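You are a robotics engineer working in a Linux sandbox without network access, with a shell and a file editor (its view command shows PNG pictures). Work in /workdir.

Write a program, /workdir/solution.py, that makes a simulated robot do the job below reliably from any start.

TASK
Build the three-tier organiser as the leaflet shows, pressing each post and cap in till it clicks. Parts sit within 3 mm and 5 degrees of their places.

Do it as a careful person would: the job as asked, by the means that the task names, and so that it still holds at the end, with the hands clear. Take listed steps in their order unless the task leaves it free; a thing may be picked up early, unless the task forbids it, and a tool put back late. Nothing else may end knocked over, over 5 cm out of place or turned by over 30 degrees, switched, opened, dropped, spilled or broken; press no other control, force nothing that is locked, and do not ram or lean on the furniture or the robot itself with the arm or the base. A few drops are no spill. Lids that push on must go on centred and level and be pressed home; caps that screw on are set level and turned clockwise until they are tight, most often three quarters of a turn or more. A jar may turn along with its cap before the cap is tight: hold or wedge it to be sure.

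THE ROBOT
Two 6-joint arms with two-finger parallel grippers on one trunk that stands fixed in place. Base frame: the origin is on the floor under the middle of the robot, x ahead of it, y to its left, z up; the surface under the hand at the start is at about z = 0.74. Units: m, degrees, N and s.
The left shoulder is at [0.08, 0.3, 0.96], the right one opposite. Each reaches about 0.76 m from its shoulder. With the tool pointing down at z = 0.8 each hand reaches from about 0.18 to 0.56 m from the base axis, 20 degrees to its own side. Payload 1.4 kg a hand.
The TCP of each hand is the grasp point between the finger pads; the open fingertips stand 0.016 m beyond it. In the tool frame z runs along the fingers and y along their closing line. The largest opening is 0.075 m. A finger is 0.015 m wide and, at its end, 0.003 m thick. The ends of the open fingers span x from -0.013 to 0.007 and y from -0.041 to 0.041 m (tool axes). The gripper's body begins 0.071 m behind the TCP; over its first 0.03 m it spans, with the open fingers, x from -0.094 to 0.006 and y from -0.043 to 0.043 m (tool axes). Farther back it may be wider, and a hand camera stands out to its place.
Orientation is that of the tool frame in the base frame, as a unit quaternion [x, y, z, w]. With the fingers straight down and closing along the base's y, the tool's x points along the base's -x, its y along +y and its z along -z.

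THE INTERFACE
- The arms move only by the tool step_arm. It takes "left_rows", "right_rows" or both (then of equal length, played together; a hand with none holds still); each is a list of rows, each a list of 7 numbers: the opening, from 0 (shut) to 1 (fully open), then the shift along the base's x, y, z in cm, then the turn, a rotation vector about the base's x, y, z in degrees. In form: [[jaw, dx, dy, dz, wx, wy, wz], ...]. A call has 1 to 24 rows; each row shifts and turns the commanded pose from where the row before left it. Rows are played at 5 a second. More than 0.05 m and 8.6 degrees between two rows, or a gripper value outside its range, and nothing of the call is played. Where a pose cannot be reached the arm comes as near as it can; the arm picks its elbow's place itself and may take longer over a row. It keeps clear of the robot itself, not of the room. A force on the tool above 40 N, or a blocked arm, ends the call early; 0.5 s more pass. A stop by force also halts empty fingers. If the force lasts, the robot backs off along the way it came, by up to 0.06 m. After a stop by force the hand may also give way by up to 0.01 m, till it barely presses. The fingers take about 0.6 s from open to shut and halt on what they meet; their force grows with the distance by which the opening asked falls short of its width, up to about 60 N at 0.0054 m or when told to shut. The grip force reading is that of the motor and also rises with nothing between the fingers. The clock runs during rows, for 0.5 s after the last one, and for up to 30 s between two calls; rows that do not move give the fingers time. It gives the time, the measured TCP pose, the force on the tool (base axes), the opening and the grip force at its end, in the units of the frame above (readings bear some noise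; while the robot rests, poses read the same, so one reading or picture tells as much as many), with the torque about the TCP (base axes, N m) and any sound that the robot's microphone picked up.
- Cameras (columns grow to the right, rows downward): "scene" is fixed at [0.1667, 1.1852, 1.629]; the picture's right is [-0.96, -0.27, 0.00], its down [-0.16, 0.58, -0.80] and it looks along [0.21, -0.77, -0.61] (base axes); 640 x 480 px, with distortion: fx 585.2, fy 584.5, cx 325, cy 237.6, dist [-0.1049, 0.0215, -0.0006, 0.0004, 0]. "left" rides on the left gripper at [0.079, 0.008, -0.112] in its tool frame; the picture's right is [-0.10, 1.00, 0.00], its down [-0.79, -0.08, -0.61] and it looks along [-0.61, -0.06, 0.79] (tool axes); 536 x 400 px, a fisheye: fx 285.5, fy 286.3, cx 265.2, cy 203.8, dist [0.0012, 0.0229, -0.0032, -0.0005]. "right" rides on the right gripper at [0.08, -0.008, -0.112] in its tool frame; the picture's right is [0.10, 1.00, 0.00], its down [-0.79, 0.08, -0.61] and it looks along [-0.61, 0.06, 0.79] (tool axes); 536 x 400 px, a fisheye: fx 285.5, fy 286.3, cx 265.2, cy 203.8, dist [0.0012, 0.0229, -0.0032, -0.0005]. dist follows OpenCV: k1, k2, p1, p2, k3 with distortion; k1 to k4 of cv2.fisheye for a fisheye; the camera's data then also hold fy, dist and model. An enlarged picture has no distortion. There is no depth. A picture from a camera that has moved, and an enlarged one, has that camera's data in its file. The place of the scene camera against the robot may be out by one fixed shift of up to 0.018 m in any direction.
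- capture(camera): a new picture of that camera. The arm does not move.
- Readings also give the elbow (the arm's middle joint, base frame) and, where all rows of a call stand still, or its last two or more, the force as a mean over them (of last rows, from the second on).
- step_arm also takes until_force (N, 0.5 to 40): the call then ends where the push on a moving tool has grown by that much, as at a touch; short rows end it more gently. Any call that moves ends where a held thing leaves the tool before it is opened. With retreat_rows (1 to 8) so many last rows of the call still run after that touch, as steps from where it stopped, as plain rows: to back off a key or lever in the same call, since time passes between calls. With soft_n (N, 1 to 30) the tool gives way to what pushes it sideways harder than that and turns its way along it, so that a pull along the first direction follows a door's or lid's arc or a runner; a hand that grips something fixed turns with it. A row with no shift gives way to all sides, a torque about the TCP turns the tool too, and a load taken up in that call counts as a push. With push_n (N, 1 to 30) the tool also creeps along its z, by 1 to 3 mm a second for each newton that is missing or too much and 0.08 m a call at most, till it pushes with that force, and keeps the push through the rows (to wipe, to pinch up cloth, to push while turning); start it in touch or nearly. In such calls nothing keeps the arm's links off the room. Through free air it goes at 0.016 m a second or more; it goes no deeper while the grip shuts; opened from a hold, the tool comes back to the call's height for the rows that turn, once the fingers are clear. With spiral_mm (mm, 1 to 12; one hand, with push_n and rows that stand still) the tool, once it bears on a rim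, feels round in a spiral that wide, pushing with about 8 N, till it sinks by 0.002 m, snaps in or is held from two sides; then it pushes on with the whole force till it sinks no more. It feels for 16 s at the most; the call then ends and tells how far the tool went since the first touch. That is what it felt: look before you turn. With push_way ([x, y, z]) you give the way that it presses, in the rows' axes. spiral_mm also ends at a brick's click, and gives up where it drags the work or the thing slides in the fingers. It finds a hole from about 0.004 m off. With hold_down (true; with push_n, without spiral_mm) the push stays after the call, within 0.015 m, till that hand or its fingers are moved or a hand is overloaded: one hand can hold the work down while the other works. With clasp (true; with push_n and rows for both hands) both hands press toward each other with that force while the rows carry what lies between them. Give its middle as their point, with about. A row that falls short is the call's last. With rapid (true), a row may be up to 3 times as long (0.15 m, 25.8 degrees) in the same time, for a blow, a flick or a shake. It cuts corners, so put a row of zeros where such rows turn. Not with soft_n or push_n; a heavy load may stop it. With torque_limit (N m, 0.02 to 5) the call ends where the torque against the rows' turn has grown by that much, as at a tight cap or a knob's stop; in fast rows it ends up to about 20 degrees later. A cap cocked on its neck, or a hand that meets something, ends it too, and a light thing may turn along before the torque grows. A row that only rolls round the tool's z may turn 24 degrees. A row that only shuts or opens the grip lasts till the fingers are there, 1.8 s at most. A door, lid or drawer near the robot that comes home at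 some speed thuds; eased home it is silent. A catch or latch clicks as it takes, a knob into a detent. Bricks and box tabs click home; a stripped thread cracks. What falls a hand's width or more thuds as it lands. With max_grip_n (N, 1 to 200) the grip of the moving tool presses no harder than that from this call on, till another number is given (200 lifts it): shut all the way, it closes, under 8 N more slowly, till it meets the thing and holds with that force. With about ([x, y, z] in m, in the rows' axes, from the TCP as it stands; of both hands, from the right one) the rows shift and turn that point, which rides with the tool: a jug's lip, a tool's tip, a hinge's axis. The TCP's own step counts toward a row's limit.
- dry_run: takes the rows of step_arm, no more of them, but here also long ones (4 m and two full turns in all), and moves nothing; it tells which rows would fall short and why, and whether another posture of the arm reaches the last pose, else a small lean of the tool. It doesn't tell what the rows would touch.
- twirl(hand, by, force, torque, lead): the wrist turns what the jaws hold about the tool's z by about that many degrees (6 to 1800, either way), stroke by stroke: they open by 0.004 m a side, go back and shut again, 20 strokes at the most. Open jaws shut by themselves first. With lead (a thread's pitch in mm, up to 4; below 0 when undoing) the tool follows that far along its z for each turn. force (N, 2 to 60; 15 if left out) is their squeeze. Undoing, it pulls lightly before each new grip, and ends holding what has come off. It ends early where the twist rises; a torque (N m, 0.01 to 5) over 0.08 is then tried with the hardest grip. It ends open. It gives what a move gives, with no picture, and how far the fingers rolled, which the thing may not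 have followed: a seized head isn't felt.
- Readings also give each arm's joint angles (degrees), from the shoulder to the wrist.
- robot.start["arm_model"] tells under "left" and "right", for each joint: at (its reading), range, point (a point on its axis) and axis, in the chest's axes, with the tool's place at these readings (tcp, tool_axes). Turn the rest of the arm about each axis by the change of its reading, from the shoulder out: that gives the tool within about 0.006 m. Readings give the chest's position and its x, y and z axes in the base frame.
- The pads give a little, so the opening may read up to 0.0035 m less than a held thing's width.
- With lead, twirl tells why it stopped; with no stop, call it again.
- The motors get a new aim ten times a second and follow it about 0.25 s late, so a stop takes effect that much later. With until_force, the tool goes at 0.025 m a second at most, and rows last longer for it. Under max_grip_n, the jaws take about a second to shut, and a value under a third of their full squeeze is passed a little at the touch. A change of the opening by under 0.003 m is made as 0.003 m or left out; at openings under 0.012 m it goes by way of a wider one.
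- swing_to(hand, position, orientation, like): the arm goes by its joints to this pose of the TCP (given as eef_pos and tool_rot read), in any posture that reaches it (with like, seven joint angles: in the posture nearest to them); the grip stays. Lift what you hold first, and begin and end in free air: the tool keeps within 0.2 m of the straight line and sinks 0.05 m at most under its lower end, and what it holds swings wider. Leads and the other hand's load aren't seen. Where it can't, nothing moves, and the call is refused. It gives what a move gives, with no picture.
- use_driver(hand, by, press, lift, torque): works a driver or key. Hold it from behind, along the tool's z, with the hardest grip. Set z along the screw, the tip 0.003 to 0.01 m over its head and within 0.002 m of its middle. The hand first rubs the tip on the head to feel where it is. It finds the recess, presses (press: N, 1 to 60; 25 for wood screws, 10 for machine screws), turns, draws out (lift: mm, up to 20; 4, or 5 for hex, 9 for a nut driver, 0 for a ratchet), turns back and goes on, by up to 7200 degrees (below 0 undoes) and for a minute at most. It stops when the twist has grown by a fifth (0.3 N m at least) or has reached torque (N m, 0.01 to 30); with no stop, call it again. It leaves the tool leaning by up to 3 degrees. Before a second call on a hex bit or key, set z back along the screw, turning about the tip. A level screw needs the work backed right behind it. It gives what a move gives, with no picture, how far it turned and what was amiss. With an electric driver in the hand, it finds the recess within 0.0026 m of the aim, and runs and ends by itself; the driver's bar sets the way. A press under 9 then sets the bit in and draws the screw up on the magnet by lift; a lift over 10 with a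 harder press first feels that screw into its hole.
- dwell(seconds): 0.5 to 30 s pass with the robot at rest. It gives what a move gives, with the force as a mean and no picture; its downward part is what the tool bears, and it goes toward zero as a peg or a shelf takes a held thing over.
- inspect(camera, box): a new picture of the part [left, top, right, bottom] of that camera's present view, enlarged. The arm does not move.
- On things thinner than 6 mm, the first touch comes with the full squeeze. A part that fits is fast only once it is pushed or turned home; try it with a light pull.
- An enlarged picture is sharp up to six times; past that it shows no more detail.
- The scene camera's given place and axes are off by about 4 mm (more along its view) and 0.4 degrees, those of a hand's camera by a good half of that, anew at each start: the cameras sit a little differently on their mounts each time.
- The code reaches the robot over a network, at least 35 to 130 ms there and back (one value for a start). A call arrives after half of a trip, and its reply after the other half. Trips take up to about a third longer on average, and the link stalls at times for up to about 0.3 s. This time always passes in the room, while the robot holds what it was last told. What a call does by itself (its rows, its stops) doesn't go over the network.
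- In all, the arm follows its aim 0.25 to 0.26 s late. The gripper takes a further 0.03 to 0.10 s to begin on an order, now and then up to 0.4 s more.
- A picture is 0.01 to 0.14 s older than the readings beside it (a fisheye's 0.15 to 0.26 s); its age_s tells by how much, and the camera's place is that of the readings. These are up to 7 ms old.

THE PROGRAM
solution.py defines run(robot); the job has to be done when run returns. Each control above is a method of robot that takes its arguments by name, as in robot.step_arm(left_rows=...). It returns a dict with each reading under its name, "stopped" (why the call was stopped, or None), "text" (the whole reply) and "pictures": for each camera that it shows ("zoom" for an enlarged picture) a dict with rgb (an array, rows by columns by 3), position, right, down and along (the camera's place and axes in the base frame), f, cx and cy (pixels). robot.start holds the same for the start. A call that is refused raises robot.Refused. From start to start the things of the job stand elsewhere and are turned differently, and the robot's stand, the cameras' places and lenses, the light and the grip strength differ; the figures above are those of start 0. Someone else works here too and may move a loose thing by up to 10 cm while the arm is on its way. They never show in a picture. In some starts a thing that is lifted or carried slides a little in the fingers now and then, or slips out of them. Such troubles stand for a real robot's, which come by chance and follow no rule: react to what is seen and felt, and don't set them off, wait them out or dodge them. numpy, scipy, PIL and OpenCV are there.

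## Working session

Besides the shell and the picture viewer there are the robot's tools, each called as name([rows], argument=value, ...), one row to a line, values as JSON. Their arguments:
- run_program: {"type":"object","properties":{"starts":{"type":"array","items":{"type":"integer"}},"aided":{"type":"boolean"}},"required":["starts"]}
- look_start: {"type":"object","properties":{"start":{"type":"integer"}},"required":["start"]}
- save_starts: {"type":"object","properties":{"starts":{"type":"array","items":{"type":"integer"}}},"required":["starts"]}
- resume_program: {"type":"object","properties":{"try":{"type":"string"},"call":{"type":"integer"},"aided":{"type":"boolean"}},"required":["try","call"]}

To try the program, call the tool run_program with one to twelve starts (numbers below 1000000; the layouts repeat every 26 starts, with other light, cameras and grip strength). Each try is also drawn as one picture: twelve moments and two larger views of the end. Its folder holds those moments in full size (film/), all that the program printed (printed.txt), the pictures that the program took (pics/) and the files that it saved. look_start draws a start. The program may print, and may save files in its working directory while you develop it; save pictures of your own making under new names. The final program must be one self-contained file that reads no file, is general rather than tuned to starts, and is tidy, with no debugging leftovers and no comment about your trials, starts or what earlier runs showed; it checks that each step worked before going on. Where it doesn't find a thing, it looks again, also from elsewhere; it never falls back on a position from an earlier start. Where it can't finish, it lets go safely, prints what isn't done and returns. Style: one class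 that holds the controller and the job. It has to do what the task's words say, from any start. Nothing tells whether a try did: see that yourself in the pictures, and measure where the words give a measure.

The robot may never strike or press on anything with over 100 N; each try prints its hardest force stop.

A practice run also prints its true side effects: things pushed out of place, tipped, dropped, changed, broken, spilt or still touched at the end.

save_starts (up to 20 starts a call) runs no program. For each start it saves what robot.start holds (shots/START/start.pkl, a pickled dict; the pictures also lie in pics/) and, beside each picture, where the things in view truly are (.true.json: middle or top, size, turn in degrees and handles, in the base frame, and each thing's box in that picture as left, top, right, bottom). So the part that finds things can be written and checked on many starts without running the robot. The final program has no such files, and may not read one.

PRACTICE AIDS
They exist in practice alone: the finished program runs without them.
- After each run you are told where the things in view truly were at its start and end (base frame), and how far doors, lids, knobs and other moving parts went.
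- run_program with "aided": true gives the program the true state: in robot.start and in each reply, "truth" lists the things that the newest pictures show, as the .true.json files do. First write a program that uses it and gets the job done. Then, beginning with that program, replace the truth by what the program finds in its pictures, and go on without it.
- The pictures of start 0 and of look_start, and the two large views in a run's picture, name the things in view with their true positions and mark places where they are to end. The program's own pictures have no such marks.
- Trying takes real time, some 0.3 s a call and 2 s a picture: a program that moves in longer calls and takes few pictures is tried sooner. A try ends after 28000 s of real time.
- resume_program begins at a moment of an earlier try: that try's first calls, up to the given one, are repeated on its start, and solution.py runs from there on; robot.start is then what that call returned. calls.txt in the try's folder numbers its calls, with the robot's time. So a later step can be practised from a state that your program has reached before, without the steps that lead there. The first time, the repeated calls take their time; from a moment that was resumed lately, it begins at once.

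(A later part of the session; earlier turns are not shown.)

```bash
cd /workdir && cat src/c_vision.py src/d_calib.py src/e_world.py
```

```text
# ---------------------------------------------------------------- pictures and fitting

class View:
    """A picture with its camera; points and rays are in the camera's frame."""

    def __init__(self, picture):
        self.rgb = np.asarray(picture["rgb"])[..., :3].astype(np.float32)
        self.height, self.width = self.rgb.shape[:2]
        axes = np.column_stack([picture["right"], picture["down"], picture["along"]])
        self.pose = frame(Rotation.from_matrix(axes).as_matrix(), picture["position"])
        self.focal = np.array([picture["f"], picture.get("fy", picture["f"])], float)
        self.centre = np.array([picture["cx"], picture["cy"]], float)
        self.model = picture.get("model")
        self.dist = np.asarray(picture.get("dist", ()), float)
        self.tone = cv2.GaussianBlur(np.log(self.rgb + 30.0), (0, 0), 0.7)
        self.usable = np.ones((self.height, self.width), np.uint8)

    def without(self, mask):
        other = copy.copy(self)
        other.usable = self.usable * (mask == 0)
        return other

    def project(self, points):
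        p = np.asarray(points, float).reshape(-1, 3)
        if self.model == "fisheye":
            r = np.hypot(p[:, 0], p[:, 1]) + 1e-12
            t = np.minimum(np.arctan2(r, p[:, 2]), 1.6)
            k = self.dist
            s = t * t
            xy = p[:, :2] * (t * (1 + s * (k[0] + s * (k[1] + s * (k[2] + s * k[3])))) / r)[:, None]
        else:
            xy = p[:, :2] / np.maximum(p[:, 2:], 1e-3)
            if len(self.dist):
                k1, k2, p1, p2, k3 = self.dist
                x, y = xy.T
                s = np.minimum(x * x + y * y, 1.5)
                radial = 1 + s * (k1 + s * (k2 + s * k3))
                xy = np.column_stack([x * radial + 2 * p1 * x * y + p2 * (s + 2 * x * x),
                                      y * radial + 2 * p2 * x * y + p1 * (s + 2 * y * y)])
        return xy * self.focal + self.centre

    def rays(self, pixels):
        xy = (np.asarray(pixels, float).reshape(-1, 2) - self.centre) / self.focal
        if self.model == "fisheye":
            bent = np.hypot(xy[:, 0], xy[:, 1]) + 1e-12
            t, k = bent.copy(), self.dist
            for _ in range(6):
                s = t * t
                t = bent / (1 + s * (k[0] + s * (k[1] + s * (k[2] + s * k[3]))))
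            return np.column_stack([xy * (np.sin(t) / bent)[:, None], np.cos(t)])
        if len(self.dist):
            xy = cv2.undistortPoints(xy[:, None], np.eye(3), self.dist)[:, 0]
        return unit(np.column_stack([xy, np.ones(len(xy))]))

    def shows(self, pixels, border=2):
        """Which pixels lie in the usable part of the picture."""
        u, v = np.round(pixels).astype(int).T
        inside = (u >= border) & (v >= border) & (u < self.width - border) & (v < self.height - border)
        return inside & (self.usable[np.clip(v, 0, self.height - 1), np.clip(u, 0, self.width - 1)] > 0)

    def outline(self, shape, pose, others=()):
        """The shape's edge samples that this picture shows: points, pixels, normals, sides, weights."""
        points, tangents, outward, weights = shape.edges(inverse(pose)[:3, 3])
        points, tangents, outward = apply(pose, points), tangents @ pose[:3, :3].T, outward @ pose[:3, :3].T
        pixels = self.project(points)
        keep = self.shows(pixels) & (points[:, 2] > 0.01)
        for other, place in others:
            into = inverse(place)
            keep[keep] = ~other.hides(into[:3, 3], apply(into, points[keep]), 0.0007)
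        points, pixels = points[keep], pixels[keep]
        along = self.project(points + 1e-4 * tangents[keep]) - pixels
        normals = unit(along[:, ::-1] * [1, -1])
        sides = np.sign(((self.project(points + 1e-4 * outward[keep]) - pixels) * normals).sum(1))
        return points, pixels, normals, sides, weights[keep]

    def steps(self, pixels, normals, sides, reach, tint):
        """The strongest colour steps along each normal: offsets in pixels, and strengths."""
        pitch = max(1.0, reach / 12.0)
        count = int(math.ceil(reach / pitch)) + 2
        offsets = np.arange(-count, count + 1) * pitch
        line = pixels[:, None] + offsets[None, :, None] * normals[:, None]
        across = normals[:, None, ::-1] * [1, -1] * pitch
        profile = sum(cv2.remap(self.tone, (line + k * across).astype(np.float32), None, cv2.INTER_LINEAR,
                                borderMode=cv2.BORDER_REPLICATE) for k in (-1, 0, 1)) / 3
        slope = profile[:, 2:] - profile[:, :-2]
        size = np.linalg.norm(slope, axis=2)
        a, b, c = size[:, :-2], size[:, 1:-1], size[:, 2:]
        strength = np.where((b >= a) & (b > c), b * b / (b * b + 0.08 ** 2), 0) * (0.5 + np.minimum(b, 0.5))
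        if tint is not None:
            strength *= np.where((slope[:, 1:-1] @ tint) * sides[:, None] > 0, 0.25, 1.0)
        exact = offsets[2:-2] + pitch * np.clip(0.5 * (a - c) / np.minimum(a - 2 * b + c, -1e-9), -0.5, 0.5)
        best = np.argsort(-strength, axis=1)[:, :4]
        return np.take_along_axis(exact, best, 1), np.take_along_axis(strength, best, 1)


TINTS = {"cream": np.array([0.1, 0.45, 0.45]), "green": np.array([-1.0, 1.0, 0.0]),
         "blue": np.array([-1.0, 0.0, 1.0]), "holder": np.array([1.0, 0.5, -0.7])}


def spread(shift, degrees):
    """Information matrix for standard deviations along and about a thing's own axes."""
    sigma = np.r_[np.broadcast_to(shift, 3), np.radians(np.broadcast_to(degrees, 3))]
    return np.diag(1 / sigma ** 2)


class Fit:
    """A shape's pose in the camera's frame, found from its edges.

    score is the share of the expected edges that were found, count their summed weight, and
    information what they tell about the pose.
    """

    def __init__(self, views, shape, start, prior, reach, tint=None, others=(), expected=None):
        expected = start if expected is None else expected
        self.pose, self.score, self.count, self.information = start, 0.0, 0.0, np.zeros((6, 6))
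        distance = max(np.linalg.norm(start[:3, 3]), 0.08)
        finest = max(distance / max(v.focal[0] for v in views) * 2.5, 0.0007)
        reach = max(reach, finest)
        while True:
            found = [self.measure(v, shape, max(reach * v.focal[0] / distance, 2.5), tint, others) for v in views]
            found = [f for f in found if f is not None]
            if not found:
                self.score = self.count = 0.0
                return
            self.solve(*(np.concatenate(column) for column in zip(*found)), prior, expected)
            if reach <= finest:
                return
            reach = max(reach * 0.55, finest)

    def measure(self, view, shape, reach, tint, others):
        points, pixels, normals, sides, weights = view.outline(shape, self.pose, others)
        if len(points) < 6:
            return None
        offsets, strengths = view.steps(pixels, normals, sides, reach, tint)
        slope = np.column_stack([((view.project(points + 1e-5 * axis) - pixels) * normals).sum(1) * 1e5
                                 for axis in self.pose[:3, :3].T])
        jacobian = np.column_stack([slope, np.cross(apply(inverse(self.pose), points), slope)])
        return jacobian, offsets, strengths, weights, np.full(len(points), reach)

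    def solve(self, jacobian, offsets, strengths, weights, reach, prior, expected):
        """Weighs each sample's candidate edges by their distance, ever more narrowly."""
        change, drift = np.zeros(6), change_between(expected, self.pose)
        for narrow in (0.6, 0.5, 0.4, 0.3, 0.25, 0.24):
            sigma = reach * narrow
            misses = offsets - (jacobian @ change)[:, None]
            likely = strengths * np.exp(-0.5 * (misses / sigma[:, None]) ** 2)
            total = likely.sum(1)
            trust = weights * total / (total + 0.15)
            pull = (likely * offsets).sum(1) / (total + 1e-9)
            weighted = jacobian * (trust / sigma ** 2 / 4)[:, None]
            self.information = weighted.T @ jacobian
            change = np.linalg.solve(self.information + prior, weighted.T @ pull - prior @ drift)
        self.pose = nudged(self.pose, change)
        self.count = float(trust.sum())
        self.score = self.count / float(weights.sum())


# ---------------------------------------------------------------- where the hands truly are

TRAYS = ("cream", "green", "blue")
PLAY = np.array([0.17, 0.03, 0.01, 0.02, 0.07, 0.04])


def tray_on_table(kind, x, y, yaw):
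    return frame(spin(Z, yaw), (x, y, TABLE + (FOOT if kind == "cream" else 0.0)))


class Calibration:
    """Kalman filter over each arm's errors and the places of the trays that rest on the table.

    An arm has joint offsets (6), sag under the hand's weight (6), and a shift and turn of its base (6)
    and of its camera (6); a tray has x, y and yaw.
    """

    ARM_SIGMA = np.r_[0.7, 1.0, 1.0, 2.0, 2.0, 3.0, 0.0, 1.0, 1.0, 2.0, 3.0, 2.0,
                      [0.005] * 3, [0.006] * 3, [0.003] * 3, [0.005] * 3]

    def __init__(self, mounts):
        self.mounts = mounts
        self.finger_shift = {hand: np.zeros(3) for hand in HANDS}
        self.slots = {"left": np.arange(24), "right": np.arange(24, 48)}
        self.slots.update({kind: np.arange(48, 51) + 3 * i for i, kind in enumerate(TRAYS)})
        self.state = np.zeros(57)
        self.covariance = np.diag(np.r_[self.ARM_SIGMA, self.ARM_SIGMA, np.ones(9)] ** 2)

    def errors(self, hand, values=None):
        e = self.state[self.slots[hand]] if values is None else values
        base = frame(None, arm_base(hand))
        return e[:6], e[6:12], nudged(base, e[12:18]) @ inverse(base), nudged(np.eye(4), e[18:])

    @staticmethod
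    def load(hand, q):
        """The lever of the hand's weight about each joint."""
        poses, places, axes = arm_chain(hand, q)
        centre = poses[:, :3, 3] + poses[:, :3, :3] @ [-0.04, 0.0, -0.1]
        return (np.cross(centre[:, None] - places, -Z) * axes).sum(2)

    def flange(self, hand, q, values=None):
        offsets, sag, base, mount = self.errors(hand, values)
        return base @ arm_chain(hand, q + offsets + sag * self.load(hand, q))[0] @ mount

    def links(self, hand, q):
        """The elbow, the forearm's end, the wrist's hub and the way that its motor stands out."""
        offsets, sag, base, _ = self.errors(hand)
        _, places, axes = arm_chain(hand, q + offsets + sag * self.load(hand, q))
        return (*(apply(base, places[:, i]) for i in (2, 3, 4)), SIDE[hand] * axes[:, 4])

    def camera(self, hand, q, values=None):
        return self.flange(hand, q, values)[0] @ self.mounts[hand]

    def camera_in_tool(self, hand):
        return shifted(self.mounts[hand], -self.finger_shift[hand])

    def tools(self, hand, q):
        return self.flange(hand, q) @ frame(None, self.finger_shift[hand])

    def solve(self, hand, poses):
        """Joint readings at which the tool truly has these poses."""
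        offsets, sag, base, mount = self.errors(hand)
        q = arm_solve(hand, inverse(base) @ poses @ inverse(mount @ frame(None, self.finger_shift[hand])))
        return q - offsets - sag * self.load(hand, q - offsets)

    def tray(self, kind):
        return tray_on_table(kind, *self.state[self.slots[kind]])

    def place_tray(self, kind, pose):
        slot = self.slots[kind]
        self.state[slot] = pose[0, 3], pose[1, 3], yaw_of(pose)
        self.covariance[slot, :] = self.covariance[:, slot] = 0.0
        self.loosen_tray(kind, 0.05, 15.0)

    def loosen_tray(self, kind, shift, degrees):
        slot = self.slots[kind]
        self.covariance[slot, slot] += np.array([shift, shift, degrees]) ** 2

    def observe(self, hand, q, kind, seen, information, gate=30.0):
        """Takes in a tray's pose in a hand's camera, unless it is too far from what was expected."""
        slot = np.r_[self.slots[hand], self.slots[kind]]

        def miss(values):
            expected = inverse(self.camera(hand, q, values[:24])) @ tray_on_table(kind, *values[24:])
            return change_between(seen, expected)

        noise = np.linalg.inv(information + spread(0.02, 10)) + np.linalg.inv(spread(0.0007, 0.2))
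        state = self.state.copy()
        for _ in range(3):
            here = miss(state[slot])
            slope = np.column_stack([miss(state[slot] + step) - here for step in 1e-5 * np.eye(27)]) * 1e5
            shared = self.covariance[:, slot] @ slope.T
            weight = np.linalg.inv(slope @ shared[slot] + noise)
            surprise = -here - slope @ (self.state - state)[slot]
            state = self.state + shared @ weight @ surprise
        if surprise @ weight @ surprise > gate:
            return False
        self.state = state
        self.covariance = self.covariance - shared @ weight @ shared.T
        self.covariance[slot[:24], slot[:24]] += (0.015 * self.ARM_SIGMA) ** 2
        return True


# ---------------------------------------------------------------- things on the table

NAMES = {"cream": "cream tray", "green": "green tray", "blue": "blue tray", "long": "long post",
         "short": "short post", "cap": "cap"}
LENGTH = {"cap": CAP_LENGTH, **POST_LENGTH}
FOOTPRINT = {"holder": (0.28, 0.056), "cap": (0.023, 0.023), "long": (0.106, 0.019), "short": (0.081, 0.019),
             **{kind: (0.185, 0.119) for kind in TRAYS}}


class Thing:
    """A rigid thing and its place in the base frame."""

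    def __init__(self, kind, pose):
        self.kind, self.pose, self.shape = kind, pose, SHAPES[kind]
        self.setbacks, self.doubtful = [], False

    @property
    def middle(self):
        return apply(self.pose, LENGTH.get(self.kind, TRAY_HEIGHT) / 2 * Z)

    @property
    def attitude(self):
        up = self.pose[2, 2]
        return "upright" if up > 0.8 else "inverted" if up < -0.8 else "lying"


def resting_pose(kind, attitude, x, y, yaw, floor=TABLE):
    """A part at rest with its middle over (x, y); a lying one points its top towards yaw."""
    if kind in TRAYS:
        return tray_on_table(kind, x, y, yaw)
    if kind == "holder" or attitude == "upright":
        return frame(spin(Z, yaw), (x, y, floor))
    if attitude == "inverted":
        return frame(spin(Z, yaw) @ spin(Y, 180), (x, y, floor + LENGTH[kind]))
    slope, height = {"cap": (0.0, KNOB_RADIUS), "short": (1.4, 0.0102), "long": (1.0, 0.0102)}[kind]
    rotation = spin(Z, yaw) @ spin(Y, 90 - slope)
    return frame(rotation, np.array([x, y, floor + height]) - rotation @ Z * LENGTH[kind] / 2)


def likenesses(kind, x, y, yaw):
    """The resting parts that a cap-like or post-like patch may turn out to be."""
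    if kind == "cap":
        options = [("cap", "upright", 0), ("cap", "inverted", 0)]
        options += [("cap", "lying", yaw + heading) for heading in range(0, 360, 45)]
    else:
        options = [(post, "lying", yaw + flip) for post in POST_LENGTH for flip in (0, 180)]
    return [Thing(name, resting_pose(name, attitude, x, y, heading)) for name, attitude, heading in options]


def site_gap(site, points):
    """How far points are, seen from above, from a tray at the building site."""
    local = np.abs(apply(inverse(site), points)[:, :2]) - SOCKETS[0, :2] - KNOB_RADIUS
    return np.linalg.norm(np.maximum(local, 0), axis=1)


def resting_prior(pose, shift, yaw, height=0.002, tilt=0.7):
    """Information about a resting thing's pose: freer across the table than up from it."""
    axes = np.kron(np.eye(2), pose[:3, :3])
    return axes.T @ spread([shift, shift, height], [tilt, tilt, yaw]) @ axes


def held_prior(pose, shift, degrees):
    """Information about a held thing's pose, for standard deviations along and about the tool's axes."""
    rotation = pose[:3, :3]
    axes = np.block([[rotation, np.cross(np.eye(3), pose[:3, 3]) @ rotation], [np.zeros((3, 3)), rotation]])
    return axes.T @ spread(shift, degrees) @ axes


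def silhouette(view, shape, pose, grow=0.0):
    """The pixels that a shape covers, for its pose in the camera's frame."""
    mask = np.zeros((view.height, view.width), np.uint8)
    angles = np.linspace(0, 2 * math.pi, 16, endpoint=False)
    ring = np.column_stack([np.cos(angles), np.sin(angles), 0 * angles])
    hulls = [np.vstack([[x, y, z0 - grow] + (r0 + grow) * ring, [x, y, z1 + grow] + (r1 + grow) * ring])
             for x, y, z0, r0, z1, r1 in shape.flanks]
    for box in shape.boxes:
        axes = [np.linspace(a - grow, b + grow, 2 + int((b - a) / 0.03)) for a, b in zip(box[:3], box[3:])]
        hulls.append(np.stack(np.meshgrid(*axes), -1).reshape(-1, 3))
    for hull in hulls:
        points = apply(pose, hull)
        points = points[points[:, 2] > 0.01]
        if len(points) > 2:
            pixels = np.clip(view.project(points), -3000, 3000)
            cv2.fillConvexPoly(mask, cv2.convexHull(np.round(pixels * 8).astype(np.int32)), 1, shift=3)
    return mask > 0


def colour_maps(view, table):
    """How much each pixel looks like each kind of thing (0 to 1), judged against the table's pixels."""
    tone = cv2.GaussianBlur(np.log(view.rgb + 8.0), (0, 0), 0.8)
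    tone -= np.median(tone[table], axis=0)
    green, blue, light = tone[..., 1] - tone[..., 0], tone[..., 2] - tone[..., 1], tone[..., 1]

    def ramp(value, low, high):
        return np.clip((value - low) / (high - low), 0, 1)

    pale = ramp(green, 0.34, 0.26) * ramp(light, -0.4, -0.2)
    maps = {"green": ramp(green, 0.22, 0.36) * ramp(blue, 0.2, 0.1),
            "blue": ramp(green, 0.22, 0.36) * ramp(blue, 0.18, 0.3),
            "holder": ramp(blue, -0.04, -0.12) * ramp(green, 0.09, 0.05) * ramp(light, -0.2, 0.1),
            "white": ramp(blue, 0.1, 0.16) * ramp(green, 0.04, 0.09) * pale,
            "cream": ramp(green / 0.1 + light / 0.45, 0.7, 1.4) * ramp(blue, -0.17, -0.1) * pale}
    maps["bare"] = ramp(np.abs(green), 0.07, 0.04) * ramp(np.abs(blue), 0.1, 0.06) * (1 - maps["cream"])
    return maps


class Chart:
    """A map of the table seen from above; rows run along x."""

    CELL = 0.003
    CORNER = np.array([0.12, -0.84])
    SIZE = (290, 540)

    @classmethod
    def points(cls, height):
        x, y = np.meshgrid(*(c + cls.CELL * np.arange(n) for c, n in zip(cls.CORNER, cls.SIZE)), indexing="ij")
        return np.stack([x, y, np.full(cls.SIZE, height)], -1)

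    @classmethod
    def cells(cls, points):
        index = np.round((points[..., :2] - cls.CORNER) / cls.CELL).astype(int)
        return np.clip(index[..., 0], 0, cls.SIZE[0] - 1), np.clip(index[..., 1], 0, cls.SIZE[1] - 1)

    def __init__(self, view, camera, height):
        points = apply(inverse(camera), self.points(height).reshape(-1, 3))
        pixels = view.project(points)
        steep = np.linalg.norm(points, axis=1) < 2.6 * (camera[2, 3] - height)
        self.seen = (view.shows(pixels, 4) & (points[:, 2] > 0.02) & steep).reshape(self.SIZE)
        self.pixels = pixels.reshape(*self.SIZE, 2).astype(np.float32)

    def draw(self, image):
        return cv2.remap(np.float32(image), self.pixels, None, cv2.INTER_LINEAR) * self.seen

    def matches(self, layer, kind, least, most, spacing):
        """Places (score, x, y, yaw) where the layer holds a patch of the thing's footprint and little around it."""
        length, width = FOOTPRINT[kind]
        rim = 0.009 if kind in LENGTH else 0.021
        half = int((math.hypot(length, width) / 2 + rim) / self.CELL) + 2
        x, y = np.mgrid[-half:half + 1, -half:half + 1] * self.CELL
        signed = np.float32(2 * layer - self.seen)
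        best, heading = np.full(self.SIZE, -1.0, np.float32), np.zeros(self.SIZE)
        for yaw in (0,) if kind == "cap" else range(0, 180, 10 if kind in TRAYS else 6):
            c, s = math.cos(math.radians(yaw)), math.sin(math.radians(yaw))
            out = (np.hypot(x, y) - width / 2 if kind == "cap" else
                   np.maximum(np.abs(c * x + s * y) - length / 2, np.abs(c * y - s * x) - width / 2))
            inside, around = out < 0, (out > 0.005) & (out < 0.005 + rim)
            score = cv2.filter2D(signed, -1, np.float32(inside / inside.sum() - around / around.sum()) / 2,
                                 borderType=cv2.BORDER_CONSTANT)
            heading[score > best] = yaw
            best = np.maximum(best, score)
        found = []
        while len(found) < most and best.max() > least:
            i, j = np.unravel_index(best.argmax(), self.SIZE)
            found.append((float(best[i, j]), *(self.CORNER + self.CELL * np.array([i, j])), heading[i, j]))
            cv2.circle(best, (int(j), int(i)), int(spacing / self.CELL), -1.0, -1)
        return found


def fit_tray(views, kind, start, prior, reach, others=(), shape=None):
    """Fits a tray, and tries the neighbouring rows of holes in case it has locked on the wrong one."""
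    tint = None if shape else TINTS[kind]
    shape = shape or SHAPES[kind]
    best = Fit(views, shape, start, prior, reach, tint, others)
    for _ in range(2 if reach > 0.005 else 0):
        if best.score > 0.6:
            break
        tries = [Fit(views, shape, nudged(best.pose, np.array([i * GRID[0], j * GRID[1], 0, 0, 0, 0])), prior,
                     0.005, tint, others, start) for i in (-1, 0, 1) for j in (-1, 0, 1) if i or j]
        best = max([best] + tries, key=lambda fit: fit.score)
    return best
```

```bash
cd /workdir && cat src/ee_grasps.py src/f_control.py
```

```text
# ---------------------------------------------------------------- ways to take a part

class Grasp:
    """A pose of the tool in a part's frame; only a firm grasp is good enough to build with."""

    def __init__(self, pose, width, opening, cost, firm=True):
        self.pose, self.width, self.opening, self.cost, self.firm = pose, width, opening, cost, firm


class Move:
    """One hand takes a part by a grasp and sets it down; pick and place are the tool's poses."""

    def __init__(self, hand, part, grasp, pick, place, cost, building=False):
        self.hand, self.part, self.grasp, self.pick, self.place = hand, part, grasp, pick, place
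        self.cost, self.building = cost, building


def leaning(lean, point, way, bite):
    """The tool over a point, leaning in the x-z plane, with its fingertips that far past the point along a way."""
    rotation = spin(Y, 180 + lean)
    tips = np.array([[0.007, 0, FINGERTIP], [-0.005, 0, FINGERTIP]]) @ rotation.T
    depth = ((tips @ way).max() - bite) / (rotation[:, 2] @ way)
    return frame(rotation, np.asarray(point) - depth * rotation[:, 2])


def post_grasps(kind):
    """With a positive lean the post's top points to the camera's side, where its collar is clear of the fingers."""
    below_collar = POST_LENGTH[kind] - TOP_PEG - COLLAR
    grasps = []
    for lean in (35, 42, 48, 54, 60, 68, 78, 90, 105, 120, 130, -60, -68, -78, -90, -105, -120):
        across = -np.sign(lean) * X
        height = below_collar - 0.016 if 0 < lean < 80 else PEG + 0.022
        for bite, extra in ((0.011, 0.0), (0.007, 0.3), (0.005, 1.5), (0.003, 3.0)):
            cost = extra + min(((abs(lean) - 52) / 15) ** 2, 1.3) + (1.0 if lean < 0 else 0.0)
            grasps.append(Grasp(leaning(lean, height * Z, across, bite), 2 * BODY_RADIUS,
                                0.034 if bite > 0.006 else 0.027, cost, bite > 0.006 and abs(lean) < 70))
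    return grasps


def cap_grasps():
    grasps = []
    middle = (CAP_PEG + 0.006) * Z
    for lean in (0, 12, 24, 34, 42, 50, 58, 90, 125, 135, 145, 160, 180, -12, -24, -34, -44, -54, -90, -135, -150):
        steep = abs(abs(lean) - 90) > 42
        way = -Z * np.sign(90 - abs(lean)) if steep else -np.sign(lean) * X
        pose = leaning(lean, middle, way, 0.005 if abs(lean) < 48 else 0.007)
        grasps.append(Grasp(pose, 2 * KNOB_RADIUS, 0.038, (lean / 40) ** 2 / 2, abs(lean) < 60))
    return grasps


def tray_grasps():
    """Grasps of a wall, one finger inside the tray."""
    grasps = []
    for yaw, wall, spots in ((0, WALLS[1] * Y, (0, 0.02, 0.04, 0.058)), (90, WALLS[0] * X, (0, 0.012, 0.025))):
        for spot in {*spots, *(-s for s in spots)}:
            for flip in (0, 180):
                for lean in (0, 12, 24, 34, 42, 50, -12, -24):
                    floor = FLOOR + (0.006 if abs(lean) < 30 else 0.009)
                    pose = leaning(lean, [spot, 0, WALL_HEIGHT - 0.006], -Z, WALL_HEIGHT - 0.006 - floor)
                    cost = (lean / 35) ** 2 + abs(spot) * 15 + (0.4 if yaw else 0.0)
                    grasps.append(Grasp(frame(spin(Z, yaw + flip), wall) @ pose, WALL, 0.022, cost))
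    return grasps


GRASPS = {"cap": cap_grasps(), **{kind: post_grasps(kind) for kind in POST_LENGTH},
          **dict.fromkeys(TRAYS, tray_grasps())}


def symmetries(kind):
    """The turns about its axis that leave a part as it was."""
    angles = np.radians([0, 180] if kind in TRAYS else np.arange(0, 360, 9))
    return frames(spins(Z, angles), np.zeros(3))


def strain(q):
    """How awkward postures are; those at the joints' limits are ruled out."""
    room = joint_room(q)
    cost = (np.maximum(12 - room, 0) / 8) ** 2 + ((q[:, 4] - 90) / 70) ** 2 + (q[:, 5] / 200) ** 2
    return np.where(room > 1, cost + (np.maximum(60 - q[:, 2], 0) / 35) ** 2, np.inf)


# ---------------------------------------------------------------- the controller and the job

TIER = {kind: TRAY_HEIGHT + length - PEG - TOP_PEG for kind, length in POST_LENGTH.items()}
SEAT_HEIGHT = {"long": TRAY_HEIGHT - PEG, "green": TIER["long"], "short": TIER["long"] + TRAY_HEIGHT - PEG,
               "blue": TIER["long"] + TIER["short"], "cap": TIER["long"] + TIER["short"] + TRAY_HEIGHT - CAP_PEG}
RESOLUTION = np.array([0.03, 0.04, 0.04, 0.08, 0.08, 0.15])
PRESSES = (9.0, 13.0, 17.0, 21.0, 25.0, 29.0, 33.0)
HOVER, SITE_MARGIN = 0.05, 0.055
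PARKED = np.array([-45.0, 0.0, 100.0, 78.0, 90.0, -60.0])
OUTLOOKS = np.array([[0, 0, 100, 55, 90, 0], [10, 35, 50, 65, 90, -75], [25, 30, 55, 65, 90, 60],
                     [45, 10, 90, 60, 90, 10], [50, 10, 90, 80, 80, 70], [0, -5, 108, 74, 90, 20],
                     [-25, 25, 70, 60, 90, 40], [-30, 5, 100, 65, 90, -20], PARKED], float)
SPOTS = np.array([(x, y, TABLE) for x in np.arange(0.2, 0.84, 0.03) for y in np.arange(-0.72, 0.721, 0.03)])
SLIDES = [(0 * X, 0)] + [(0.006 * way, 0) for way in (X, -X, Z, -Z)] + [(0 * X, degrees) for degrees in (-12, 12)]
AIMS = (0 * X, 0 * X, 0.002 * X, -0.002 * X, 0.002 * Y, -0.002 * Y)
PATIENCE = 14


class Friction:
    """The leads (degrees) at which an arm's joints begin to move: a middle that drifts with the posture,
    and half a band to either side. A small Kalman filter for each joint keeps track of both."""

    NOISE = np.array([0.09, 0.22, 0.28, 0.25, 0.16, 0.16])

    def __init__(self):
        self.state = np.column_stack([np.zeros(6), DEAD_BAND])
        self.covariance = np.array([np.diag([0.4 ** 2, (0.25 * band) ** 2]) for band in DEAD_BAND])

    def lead(self, way):
        return self.state[:, 0] + way * self.state[:, 1]

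    def learn(self, way, moved, lag):
        travel = min(np.abs(moved) @ JOINT_LEVERS, 0.2)
        self.covariance += self.NOISE[:, None, None] ** 2 * np.diag([0.04 + 5 * travel, 0.005 + 0.3 * travel])
        way = np.where((way == 0) & (np.abs(moved) > 0.12), np.sign(moved), way)
        slid = moved * way > 0.05
        surprise = lag + way * ~slid * self.NOISE / 2 - self.lead(way)
        for j in np.nonzero(slid | (surprise * way > 0))[0]:
            slope = np.array([1.0, way[j]])
            shared = self.covariance[j] @ slope
            gain = shared / (slope @ shared + self.NOISE[j] ** 2)
            self.state[j] += gain * surprise[j]
            self.covariance[j] -= np.outer(gain, shared)
        self.state[:, 1] = np.clip(self.state[:, 1], 0.4 * DEAD_BAND, 2 * DEAD_BAND)


class Trouble(Exception):
    """A step did not work."""


class Organiser:
    """Drives both arms and builds the organiser."""

    def __init__(self, robot):
        self.robot = robot
        self.reading = dict(robot.start)
        self.command = {hand: self.read_pose(hand) for hand in HANDS}
        self.opening = {hand: self.reading[hand + "_opening"] for hand in HANDS}
        self.friction = {hand: Friction() for hand in HANDS}
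        self.play = {hand: np.zeros(6) for hand in HANDS}
        self.lens = {hand: View(self.picture(hand)) for hand in HANDS}
        self.calibration = Calibration({hand: inverse(self.command[hand]) @ self.lens[hand].pose for hand in HANDS})
        self.sightings = {hand: 0 for hand in HANDS}
        self.things, self.held = [], {hand: None for hand in HANDS}
        self.base, self.crown, self.site, self.built = None, SHAPES["cream"], None, []
        self.white, self.bare = np.zeros(Chart.SIZE), np.zeros(Chart.SIZE)
        self.clutter = np.ones(Chart.SIZE)
        self.ground, self.last_seen = [], []
        self.grip = {hand: None for hand in HANDS}
        self.clicks = 0
        self.random = np.random.default_rng(0)

    # ------------------------------------------------------------ readings

    def read_pose(self, hand):
        return frame(Rotation.from_quat(self.reading[hand + "_tool_rot"]).as_matrix(),
                     self.reading[hand + "_eef_pos"])

    def read_joints(self, hand):
        """The motors' angles, refined by the more finely given tool position."""
        q = np.delete(self.reading[hand + "_joint angles"], 2)
        place, slope = arm_slope(hand, q)
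        return q + slope[:3].T @ np.linalg.solve(slope[:3] @ slope[:3].T + 0.005 ** 2 * np.eye(3),
                                                 self.reading[hand + "_eef_pos"] - place)

    def joints(self, hand):
        """The links' angles, which trail the motors' by the gears' play."""
        return self.read_joints(hand) - self.play[hand]

    def lag(self, hand):
        """How far each joint's command is ahead of its motor."""
        return arm_solve(hand, self.command[hand])[0] - self.read_joints(hand)

    def tool(self, hand):
        return self.calibration.tools(hand, self.joints(hand))[0]

    def camera(self, hand):
        return self.calibration.camera(hand, self.joints(hand))

    # ------------------------------------------------------------ motion

    def call(self, control, **arguments):
        try:
            return getattr(self.robot, control)(**arguments)
        except self.robot.Refused as refusal:
            raise Trouble(f"{control} was refused: {refusal}") from refusal

    def play_rows(self, hand, rows):
        before = self.read_joints(hand)
        reply = self.call("step_arm", **{hand + "_rows": rows})
        self.reading.update(reply)
        self.clicks += reply["text"].count("snap") + reply["text"].count("click")
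        self.play[hand] = np.clip(self.play[hand] + self.read_joints(hand) - before, -PLAY, PLAY)
        remark(self)
        return reply["stopped"]

    def send(self, hand, rows):
        """Plays rows. After a call that is cut short, the command is taken to be where the arm comes to rest."""
        for first in range(0, len(rows), 24):
            stopped = self.play_rows(hand, rows[first:first + 24])
            if stopped:
                self.play_rows(hand, [[rows[0][0], 0, 0, 0, 0, 0, 0]] * 2)
                self.command[hand], self.friction[hand] = self.read_pose(hand), Friction()
                raise Trouble(f"the {hand} arm stopped: {stopped}")

    def drive(self, hand, path, rest=0):
        """Commands a list of joint vectors, one row each."""
        jaw = float(np.clip(self.opening[hand] / FULL_OPENING, 0, 1))
        rows, here = [], self.command[hand]
        for pose in arm_chain(hand, np.clip(path, LOW - [0, 0, 10, 0, 0, 0], HIGH))[0]:
            distance, angle = apart(here, pose)
            count = int(max(distance / 0.048, angle / 8.4)) + 1
            step = np.r_[(pose[:3, 3] - here[:3, 3]) * 100, np.degrees(turn_of(pose[:3, :3] @ here[:3, :3].T))]
            rows += [[jaw, *(step / count).tolist()]] * count
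            here = pose
        self.command[hand] = here
        self.send(hand, rows + [[jaw, 0, 0, 0, 0, 0, 0]] * rest)

    def follow(self, hand, path, touching=False, rest=0):
        """Takes the links through joint vectors, with each command leading by the joint's friction."""
        friction, motors = self.friction[hand], self.read_joints(hand)
        here, way, commands = self.joints(hand), np.zeros(6), []
        for q in np.reshape(path, (-1, 6)):
            moving = np.abs(q - here) > RESOLUTION
            here, way = np.where(moving, q, here), np.where(moving, np.sign(q - here), way)
            commands.append(here + friction.lead(way) + np.where(way == 0, self.play[hand], way * PLAY))
        self.drive(hand, commands, rest)
        if not touching:
            friction.learn(way, self.read_joints(hand) - motors, self.lag(hand))

    def line(self, hand, goal, step):
        """Joint vectors that take the tool straight to a goal."""
        start = self.tool(hand)
        distance, angle = apart(start, goal)
        count = int(max(distance / step, angle / 4.0)) + 1
        path = self.calibration.solve(hand, np.array([blend(start, goal, (i + 1) / count) for i in range(count)]))
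        if joint_room(path).min() < -6:
            raise Trouble(f"the {hand} arm cannot follow that line")
        return path

    def glide(self, hand, goal, step=0.008, touching=False):
        self.follow(hand, self.line(hand, goal, step), touching, rest=1)

    def nudge(self, hand, goal, point, touching=False):
        """A small step that brings a point riding with the tool to its goal. Each joint that moves adds
        some error, so joints stay still where the others can do their work."""
        q = self.joints(hand)
        _, slope = arm_slope(hand, q, point)
        weighted = slope / np.array([0.0006, 0.0006, 0.0016, 0.012, 0.012, 0.02])[:, None]
        wanted = weighted @ (self.line(hand, goal, 1.0)[-1] - q)
        scatter = (weighted ** 2).sum(0) * (0.6 * Friction.NOISE) ** 2
        options = []
        for moving in itertools.product((False, True), repeat=6):
            columns = weighted * moving
            step = np.linalg.solve(columns.T @ columns + 0.05 * np.eye(6), columns.T @ wanted)
            options.append((((columns @ step - wanted) ** 2).sum() + scatter @ moving + 1e3 * (not any(moving)), step))
        self.follow(hand, q + min(options, key=lambda option: option[0])[1], touching, rest=1)

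    def creep(self, hand, goal, step, point=(0.0, 0.0, 0.0)):
        """Moves the tool up or down to a goal, correcting it after every step."""
        height = (apply(self.tool(hand), point) - apply(goal, point))[2]
        for left in np.linspace(height, 0, int(abs(height) / step) + 2)[1:]:
            self.nudge(hand, shifted(goal, left * Z), point)

    def settle(self, hand, goal, point=(0.0, 0.0, 0.0), across=0.001, along=0.002, tries=7):
        """Corrects the tool until a point that rides with it is at its goal; returns how far it is off."""
        for attempt in range(tries + 1):
            tool = self.tool(hand)
            miss = apply(tool, point) - apply(goal, point)
            near = np.linalg.norm(miss[:2]) < across * (1 + 0.1 * attempt) and abs(miss[2]) < along
            if attempt == tries or near and apart(tool, goal)[1] < 1.5:
                return miss
            if np.linalg.norm(miss) > 0.01:
                self.glide(hand, goal)
            else:
                self.nudge(hand, goal, point)

    def lean_on(self, hand, anchor, force, point):
        """Makes a point of the tool, which rests on something at some joint angles, press with a force."""
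        start, goal = arm_solve(hand, self.command[hand])[0], anchor + wind_up(hand, anchor, force, point)[0]
        count = int(np.abs(goal - start) @ JOINT_LEVERS / 0.015) + 1
        self.drive(hand, np.linspace(start, goal, count + 1)[1:], rest=1)

    def set_opening(self, hand, opening):
        self.opening[hand] = opening
        self.send(hand, [[opening / FULL_OPENING, 0, 0, 0, 0, 0, 0]] * 3)
        return self.reading[hand + "_opening"]
```

```bash
cd /workdir && cat src/g_see.py
```

```text
    # ------------------------------------------------------------ seeing

    def picture(self, name):
        return self.reading["pictures"][name]

    def capture(self, hand):
        self.reading["pictures"] = self.call("capture", camera=hand)["pictures"]
        view = View(self.picture(hand))
        rows, columns = np.mgrid[:view.height, :view.width]
        view.usable[np.hypot(columns - view.centre[0], rows - view.centre[1]) > 1.08 * view.focal[0]] = 0
        self.lens[hand] = view
        return view

    def zoom(self, hand, points, margin=0.008):
        """An enlarged picture of points in the base frame; None if the camera cannot see there."""
        lens = self.lens[hand]
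        points = apply(inverse(self.camera(hand)), np.reshape(points, (-1, 3)))
        pixels = lens.project(points)
        pad = lens.focal[0] * margin / np.linalg.norm(points, axis=1).min()
        size = np.array([lens.width, lens.height])
        low, high = np.clip(pixels.min(0) - pad, 0, size), np.clip(pixels.max(0) + pad, 0, size)
        if (high - low).min() < 8:
            return None
        grow = np.maximum(70 - (high - low), 0) / 2
        box = np.r_[np.maximum(low - grow, 0), np.minimum(high + grow, size)]
        self.reading["pictures"] = self.call("inspect", camera=hand, box=[int(v) for v in box])["pictures"]
        return View(self.picture("zoom"))

    def in_the_way(self, hand, *apart_from):
        """Shapes that can hide something, with their poses in the hand's camera."""
        into = inverse(self.camera(hand))
        in_camera = inverse(self.calibration.camera_in_tool(hand))
        others = [(gripper_shape(self.reading[hand + "_opening"]), in_camera)]
        if self.held[hand] and self.held[hand] not in apart_from:
            others.append((self.held[hand].shape, in_camera @ self.held[hand].pose))
        return others + [(thing.shape, into @ thing.pose) for thing in self.things if thing not in apart_from]

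    def find_fingers(self, hand):
        """Measures where the camera sits against the fingers."""
        opening = self.reading[hand + "_opening"]
        view = self.zoom(hand, apply(self.tool(hand), [[0.007, side * (opening / 2 + 0.02), z]
                                                       for side in (-1, 1) for z in (FINGERTIP, -0.035)]))
        shape, mount = gripper_shape(opening), self.calibration.mounts[hand]
        shape.boxes = shape.boxes[:0]
        fit = Fit([view], shape, inverse(mount), spread(0.003, 0.2), 0.008, -np.ones(3))
        if fit.score > 0.5:
            self.calibration.finger_shift[hand] = (mount @ fit.pose)[:3, 3]
        return fit.score > 0.5

    def colours(self, hand, view):
        """Colour maps of a picture; the gripper and what it holds are marked as unusable."""
        for shape, pose in self.in_the_way(hand, *self.things):
            view.usable[silhouette(view, shape, pose, 0.003)] = 0
        chart = Chart(view, self.camera(hand), TABLE)
        points = Chart.points(TABLE)
        likely = chart.seen & (np.abs(points[..., 0] - 0.5) < 0.2) & (np.abs(points[..., 1]) < 0.6)
        if likely.sum() < 50:
            return None
        table = np.zeros(view.usable.shape, bool)
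        table[tuple(np.round(chart.pixels[likely]).astype(int).T[::-1])] = True
        red = np.log((view.rgb[..., 0] + 8) / (view.rgb[..., 1] + 8))
        warm = np.percentile(red[table], 75)
        return colour_maps(view, table & (np.abs(red - warm) < 0.05))

    def all(self, kind):
        return [thing for thing in self.things if thing.kind == kind]

    def thing(self, kind):
        return next(iter(self.all(kind)), None)

    def top_tray(self):
        return [part.kind for part in [self.base] + self.built if part.kind in TRAYS][-1]

    def forget(self, thing):
        self.things.remove(thing)
        self.last_seen.append(thing.middle)

    def add(self, thing):
        self.things.append(thing)
        half = np.array(FOOTPRINT[thing.kind]) / 2 if thing.kind not in LENGTH else np.zeros(2)
        self.ground += [(thing.middle + thing.pose[:3, :2] @ (half * [i, j]))[:2] for i in (-1, 1) for j in (-1, 1)]
        return thing

    def shown_share(self, hand, view, thing, twin=None):
        """How much of a thing's edges the picture can show."""
        pose = inverse(self.camera(hand)) @ thing.pose
        shown = view.outline(thing.shape, pose, self.in_the_way(hand, thing, twin))[4].sum()
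        return shown / thing.shape.edges(inverse(pose)[:3, 3])[3].sum()

    def sight_tray(self, hand, views, tray, reach):
        """Fits a tray that rests on the table, and lets the calibration learn from it."""
        start = inverse(self.camera(hand)) @ tray.pose
        tilt = 0.6 if self.sightings[hand] > 3 else 3.0
        fit = fit_tray(views, tray.kind, start, resting_prior(tray.pose, 0.015, 6, 0.004 * tilt, tilt), reach,
                       self.in_the_way(hand, tray), self.crown if tray is self.base and self.built else None)
        note("sight", tray.kind, round(fit.score, 2), round(fit.count), (self.camera(hand) @ fit.pose - tray.pose)[:3, 3] * 1000)
        if fit.score < 0.48 or fit.count < 90:
            return None
        found = self.camera(hand) @ fit.pose
        if angle_between(found[:3, 2], Z) > 3 * tilt + 1:
            return None
        if not self.calibration.observe(hand, self.joints(hand), tray.kind, fit.pose, fit.information):
            self.calibration.place_tray(tray.kind, found)
            if not self.calibration.observe(hand, self.joints(hand), tray.kind, fit.pose, fit.information):
                return None
        self.sightings[hand] += 1
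        tray.pose, tray.doubtful = self.camera(hand) @ fit.pose, False
        return fit

    def look_for_trays(self, hand, view, maps):
        for kind in TRAYS:
            if any(part.kind == kind for part in self.built) or any(t and t.kind == kind for t in self.held.values()):
                continue
            known = self.thing(kind)
            if known:
                known.pose = self.calibration.tray(kind)
                if self.shown_share(hand, view, known) < 0.4 or self.sight_tray(hand, [view], known, 0.01):
                    continue
            top = self.top_tray() if known is self.base and self.built else kind
            chart = Chart(view, self.camera(hand), TABLE + 0.015 + SEAT_HEIGHT.get(top, 0.0) * (top != kind))
            for _, x, y, yaw in chart.matches(chart.draw(maps[top]), kind, 0.3, 2, 0.07):
                tray = known or Thing(kind, None)
                before, tray.pose = tray.pose, tray_on_table(kind, x, y, yaw)
                if known:
                    tray.pose = tray_on_table(kind, x, y, yaw_of(before) + wrap(yaw - yaw_of(before), 180))
                else:
                    self.calibration.place_tray(kind, tray.pose)
                if self.sight_tray(hand, [view], tray, 0.014):
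                    if not known:
                        self.add(tray)
                    break
                tray.pose = before

    def look_for_holders(self, hand, view, maps):
        """The holes give a holder's place up to their pitch; its ends settle the rest."""
        camera = self.camera(hand)
        chart = Chart(view, camera, TABLE + 0.018)
        layer = chart.draw(np.maximum(maps["holder"], 0.6 * (1 - maps["bare"])))
        posts = cv2.morphologyEx(np.uint8(maps["cream"] > 0.5), cv2.MORPH_OPEN, np.ones((5, 5)))
        clear = view.without(cv2.dilate(posts, np.ones((3, 3))))
        patch = np.array([(x, y, 0) for x in (0.008, 0.014, 0.02) for y in (-0.018, -0.012, 0.012, 0.018)])

        def ends(pose):
            return sum(side * (2 * layer - chart.seen)[Chart.cells(apply(pose, end * (0.14 * X - side * patch)))].mean()
                       for end in (-1, 1) for side in (-1, 1))

        for _, x, y, yaw in chart.matches(layer, "holder", 0.3, 3, 0.13):
            holder = Thing("holder", resting_pose("holder", "upright", x, y, yaw))
            known = next((t for t in self.all("holder") if np.linalg.norm(t.middle - holder.middle) < 0.16), None)
            if self.shown_share(hand, view, holder, known) < 0.5 or self.coverage(hand, view, maps["holder"], holder,
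                                                                                 known)[0] < 0.15:
                continue

            def fitted(pose, reach):
                return Fit([clear], holder.shape, inverse(camera) @ pose, resting_prior(pose, 0.02, 6, 0.003), reach,
                           TINTS["holder"], self.in_the_way(hand, known))

            fit = max((fitted(holder.pose @ frame(None, slide * X), 0.012) for slide in (0, -0.016, 0.016)),
                      key=lambda f: f.score)
            pose = max((camera @ fit.pose @ frame(None, i * HOLDER_PITCH * X) for i in range(-2, 3)), key=ends)
            fit = fitted(pose, 0.005)
            if fit.score > 0.45 and fit.count > 45 and ends(pose) > 1.0:
                (known or self.add(holder)).pose = camera @ fit.pose

    def coverage(self, hand, view, layer, thing, twin=None):
        """Mean of a colour map over what the picture shows of a thing, and the share that it shows."""
        into = inverse(self.camera(hand))
        mask = silhouette(view, thing.shape, into @ thing.pose)
        middle = view.project(apply(into, thing.middle))
        if len(rows) < 12 or not view.shows(middle, 8)[0]:
            return 0.0, 0.0
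        pick = self.random.choice(len(rows), min(len(rows), 200), replace=False)
        rows, columns = rows[pick], columns[pick]
        points = view.rays(np.column_stack([columns, rows])) * (np.linalg.norm(apply(into, thing.middle)) - 0.012)
        shown = view.usable[rows, columns] > 0
        for shape, pose in self.in_the_way(hand, thing, twin):
            shown &= ~shape.hides(inverse(pose)[:3, 3], apply(inverse(pose), points), 0.002)
        return (float(layer[rows[shown], columns[shown]].mean()) if shown.any() else 0.0), float(shown.mean())

    def look_for_standing_posts(self, hand, view, maps):
        camera = self.camera(hand)
        for holder in self.all("holder"):
            for hole in sorted(apply(holder.pose, HOLDER_HOLES), key=lambda p: np.linalg.norm(p - camera[:3, 3])):
                if any(t.kind in POST_LENGTH and np.linalg.norm(t.pose[:2, 3] - hole[:2]) < 0.02 for t in self.things):
                    continue
                post = Thing("long", frame(None, hole - PEG * Z))
                cream, share = self.coverage(hand, view, maps["cream"], post)
                if cream > 0.6 and share > 0.6:
                    fit = Fit([view], post.shape, inverse(camera) @ post.pose, spread([0.003, 0.003, 0.002], 1.5),
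                              0.005, TINTS["cream"], self.in_the_way(hand))
                    if fit.score > 0.45:
                        self.add(Thing("long", camera @ fit.pose))

    def identify(self, hand, view, guesses, reach=0.007):
        """The small part, among guessed ones, that fits an enlarged picture best."""
        camera, others = self.camera(hand), self.in_the_way(hand)
        maps = self.colours(hand, view)
        best, best_score = None, 0.0
        for guess in guesses if maps else ():
            fit = Fit([view], guess.shape, inverse(camera) @ guess.pose, resting_prior(guess.pose, 0.008, 12),
                      reach, TINTS["cream"], others)
            guess.pose = camera @ fit.pose
            cream, share = self.coverage(hand, view, maps["cream"], guess)
            score = fit.score if cream > 0.6 and share > 0.6 and fit.count > 20 else 0.0
            if score > best_score:
                best, best_score = guess, score
        return best if best_score > 0.5 else None

    def look_for_loose_parts(self, hand, view, maps):
        camera = self.camera(hand)
        cream = maps["cream"].copy()
        for thing in self.things:
            if thing.kind in LENGTH or thing.kind == "cream":
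                cream[silhouette(view, thing.shape, inverse(camera) @ thing.pose, 0.004)] = 0
        chart = Chart(view, camera, TABLE + 0.012)
        layer = chart.draw(cream)
        for kind in ("short", "cap"):
            for _, x, y, yaw in chart.matches(layer, kind, 0.55, 6, 0.02 if kind == "cap" else 0.028):
                if layer[Chart.cells(np.array([x, y]))] < 0.3 or math.hypot(*(camera[:2, 3] - [x, y])) > 0.36:
                    continue
                guesses = likenesses(kind, x, y, yaw)
                close = self.zoom(hand, apply(guesses[0].pose, [0 * Z, LENGTH[guesses[0].kind] * Z]), 0.028)
                part = close and self.identify(hand, close, guesses)
                if part and all(np.linalg.norm(t.middle - part.middle) > 0.015 for t in self.things):
                    self.add(part)
                    layer *= 1 - chart.draw(silhouette(view, part.shape, inverse(camera) @ part.pose, 0.005))

    def look(self, hand):
        """Updates the picture of the table from where the hand is."""
        view = self.capture(hand)
        maps = self.colours(hand, view)
        if not maps:
            return
        self.look_for_trays(hand, view, maps)
        if self.sightings[hand] < 2:
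            return
        for thing in [t for t in self.things if t is not self.base]:
            bare, share = self.coverage(hand, view, maps["bare"], thing)
            if bare > 0.75 and share > 0.7:
                note("gone", thing.kind, thing.middle)
                self.forget(thing)
        self.look_for_holders(hand, view, maps)
        self.look_for_standing_posts(hand, view, maps)
        self.look_for_loose_parts(hand, view, maps)
        chart = Chart(view, self.camera(hand), TABLE)
        self.white += chart.draw(maps["white"])
        self.bare += chart.draw(np.maximum(maps["bare"], maps["cream"] * (1 - maps["white"])))
        blocked = np.uint8((self.white > 0.5 + 2 * self.bare) & (Chart.points(TABLE)[..., 0] > 0.58))
        blocked = cv2.morphologyEx(cv2.morphologyEx(blocked, cv2.MORPH_OPEN, np.ones((3, 3))),
                                   cv2.MORPH_CLOSE, np.ones((15, 15)))
        self.clutter = Chart.CELL * (cv2.distanceTransform(1 - blocked, cv2.DIST_L2, 3)
                                     - cv2.distanceTransform(blocked, cv2.DIST_L2, 3))

    def survey(self):
        """Looks over the whole table with each hand in turn."""
        for hand in HANDS[::-1]:
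            self.park(OTHER[hand])
            self.set_opening(hand, 0.02)
            for outlook in OUTLOOKS:
                self.travel(hand, outlook)
                self.look(hand)

    def missing(self):
        """The kinds of part of which fewer are known than are still needed."""
        needed = {kind: (1 if kind in TRAYS else 4) - sum(part.kind == kind for part in self.built) for kind in NAMES}
        return [kind for kind in NAMES if sum(not thing.doubtful for thing in self.all(kind)) < needed[kind]]

    def best_outlook(self, hand, interest):
        """A posture from which the hand's camera sees much that is of interest: worth, joints, spots seen."""
        q = self.random.uniform([-50, -15, 45, 0, 55, -100], [65, 50, 125, 0, 125, 100], (300, 6))
        q[:, 3] = 180 - q[:, 1] - q[:, 2] - self.random.uniform(-35, 30, len(q))
        height = self.calibration.tools(hand, q)[:, 2, 3] - TABLE
        q = q[(joint_room(q) > 3) & (height > 0.1) & (height < 0.3)]
        options, lens = [(0.0, None, None)], self.lens[hand]
        for posture in q[self.clearance(hand, q, 0.02) > 0.035]:
            camera = self.calibration.camera(hand, posture)
            points, eye = apply(inverse(camera), SPOTS), camera[:3, 3]
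            seen = lens.shows(lens.project(points), 25) & (points[:, 2] > 0.05)
            seen &= np.linalg.norm(SPOTS[:, :2] - eye[:2], axis=1) < min(0.3, 1.1 * (eye[2] - TABLE))
            for shape, pose in [(gripper_shape(0.02), self.calibration.tools(hand, posture)[0])] + [
                    (tray.shape, tray.pose) for tray in self.all("cream") if not tray.doubtful]:
                seen[seen] = ~shape.hides(apply(inverse(pose), eye), apply(inverse(pose), SPOTS[seen]), 0.004)
            options.append((interest @ seen, posture, seen))
        return max(options, key=lambda option: option[0])

    def search(self, looks):
        """Looks from new places, first near where things were last seen, until nothing is missing."""
        interest = np.where(np.abs(SPOTS[:, 0] - 0.47) < 0.25, 0.05, 0.015)
        for place in self.last_seen:
            interest = interest + np.exp(-(np.linalg.norm((SPOTS - place)[:, :2], axis=1) / 0.12) ** 2)
        for _ in range(looks):
            if not self.missing():
                break
            (_, posture, seen), hand = max(((self.best_outlook(hand, interest), hand) for hand in HANDS),
                                           key=lambda option: option[0][0])
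            note("search", self.missing(), hand, posture)
            if posture is not None:
                interest = interest * np.where(seen, 0.25, 1.0)
                self.park(OTHER[hand])
                self.set_opening(hand, 0.02)
                self.travel(hand, posture)
                self.look(hand)
        self.last_seen = self.last_seen if self.missing() else []
```

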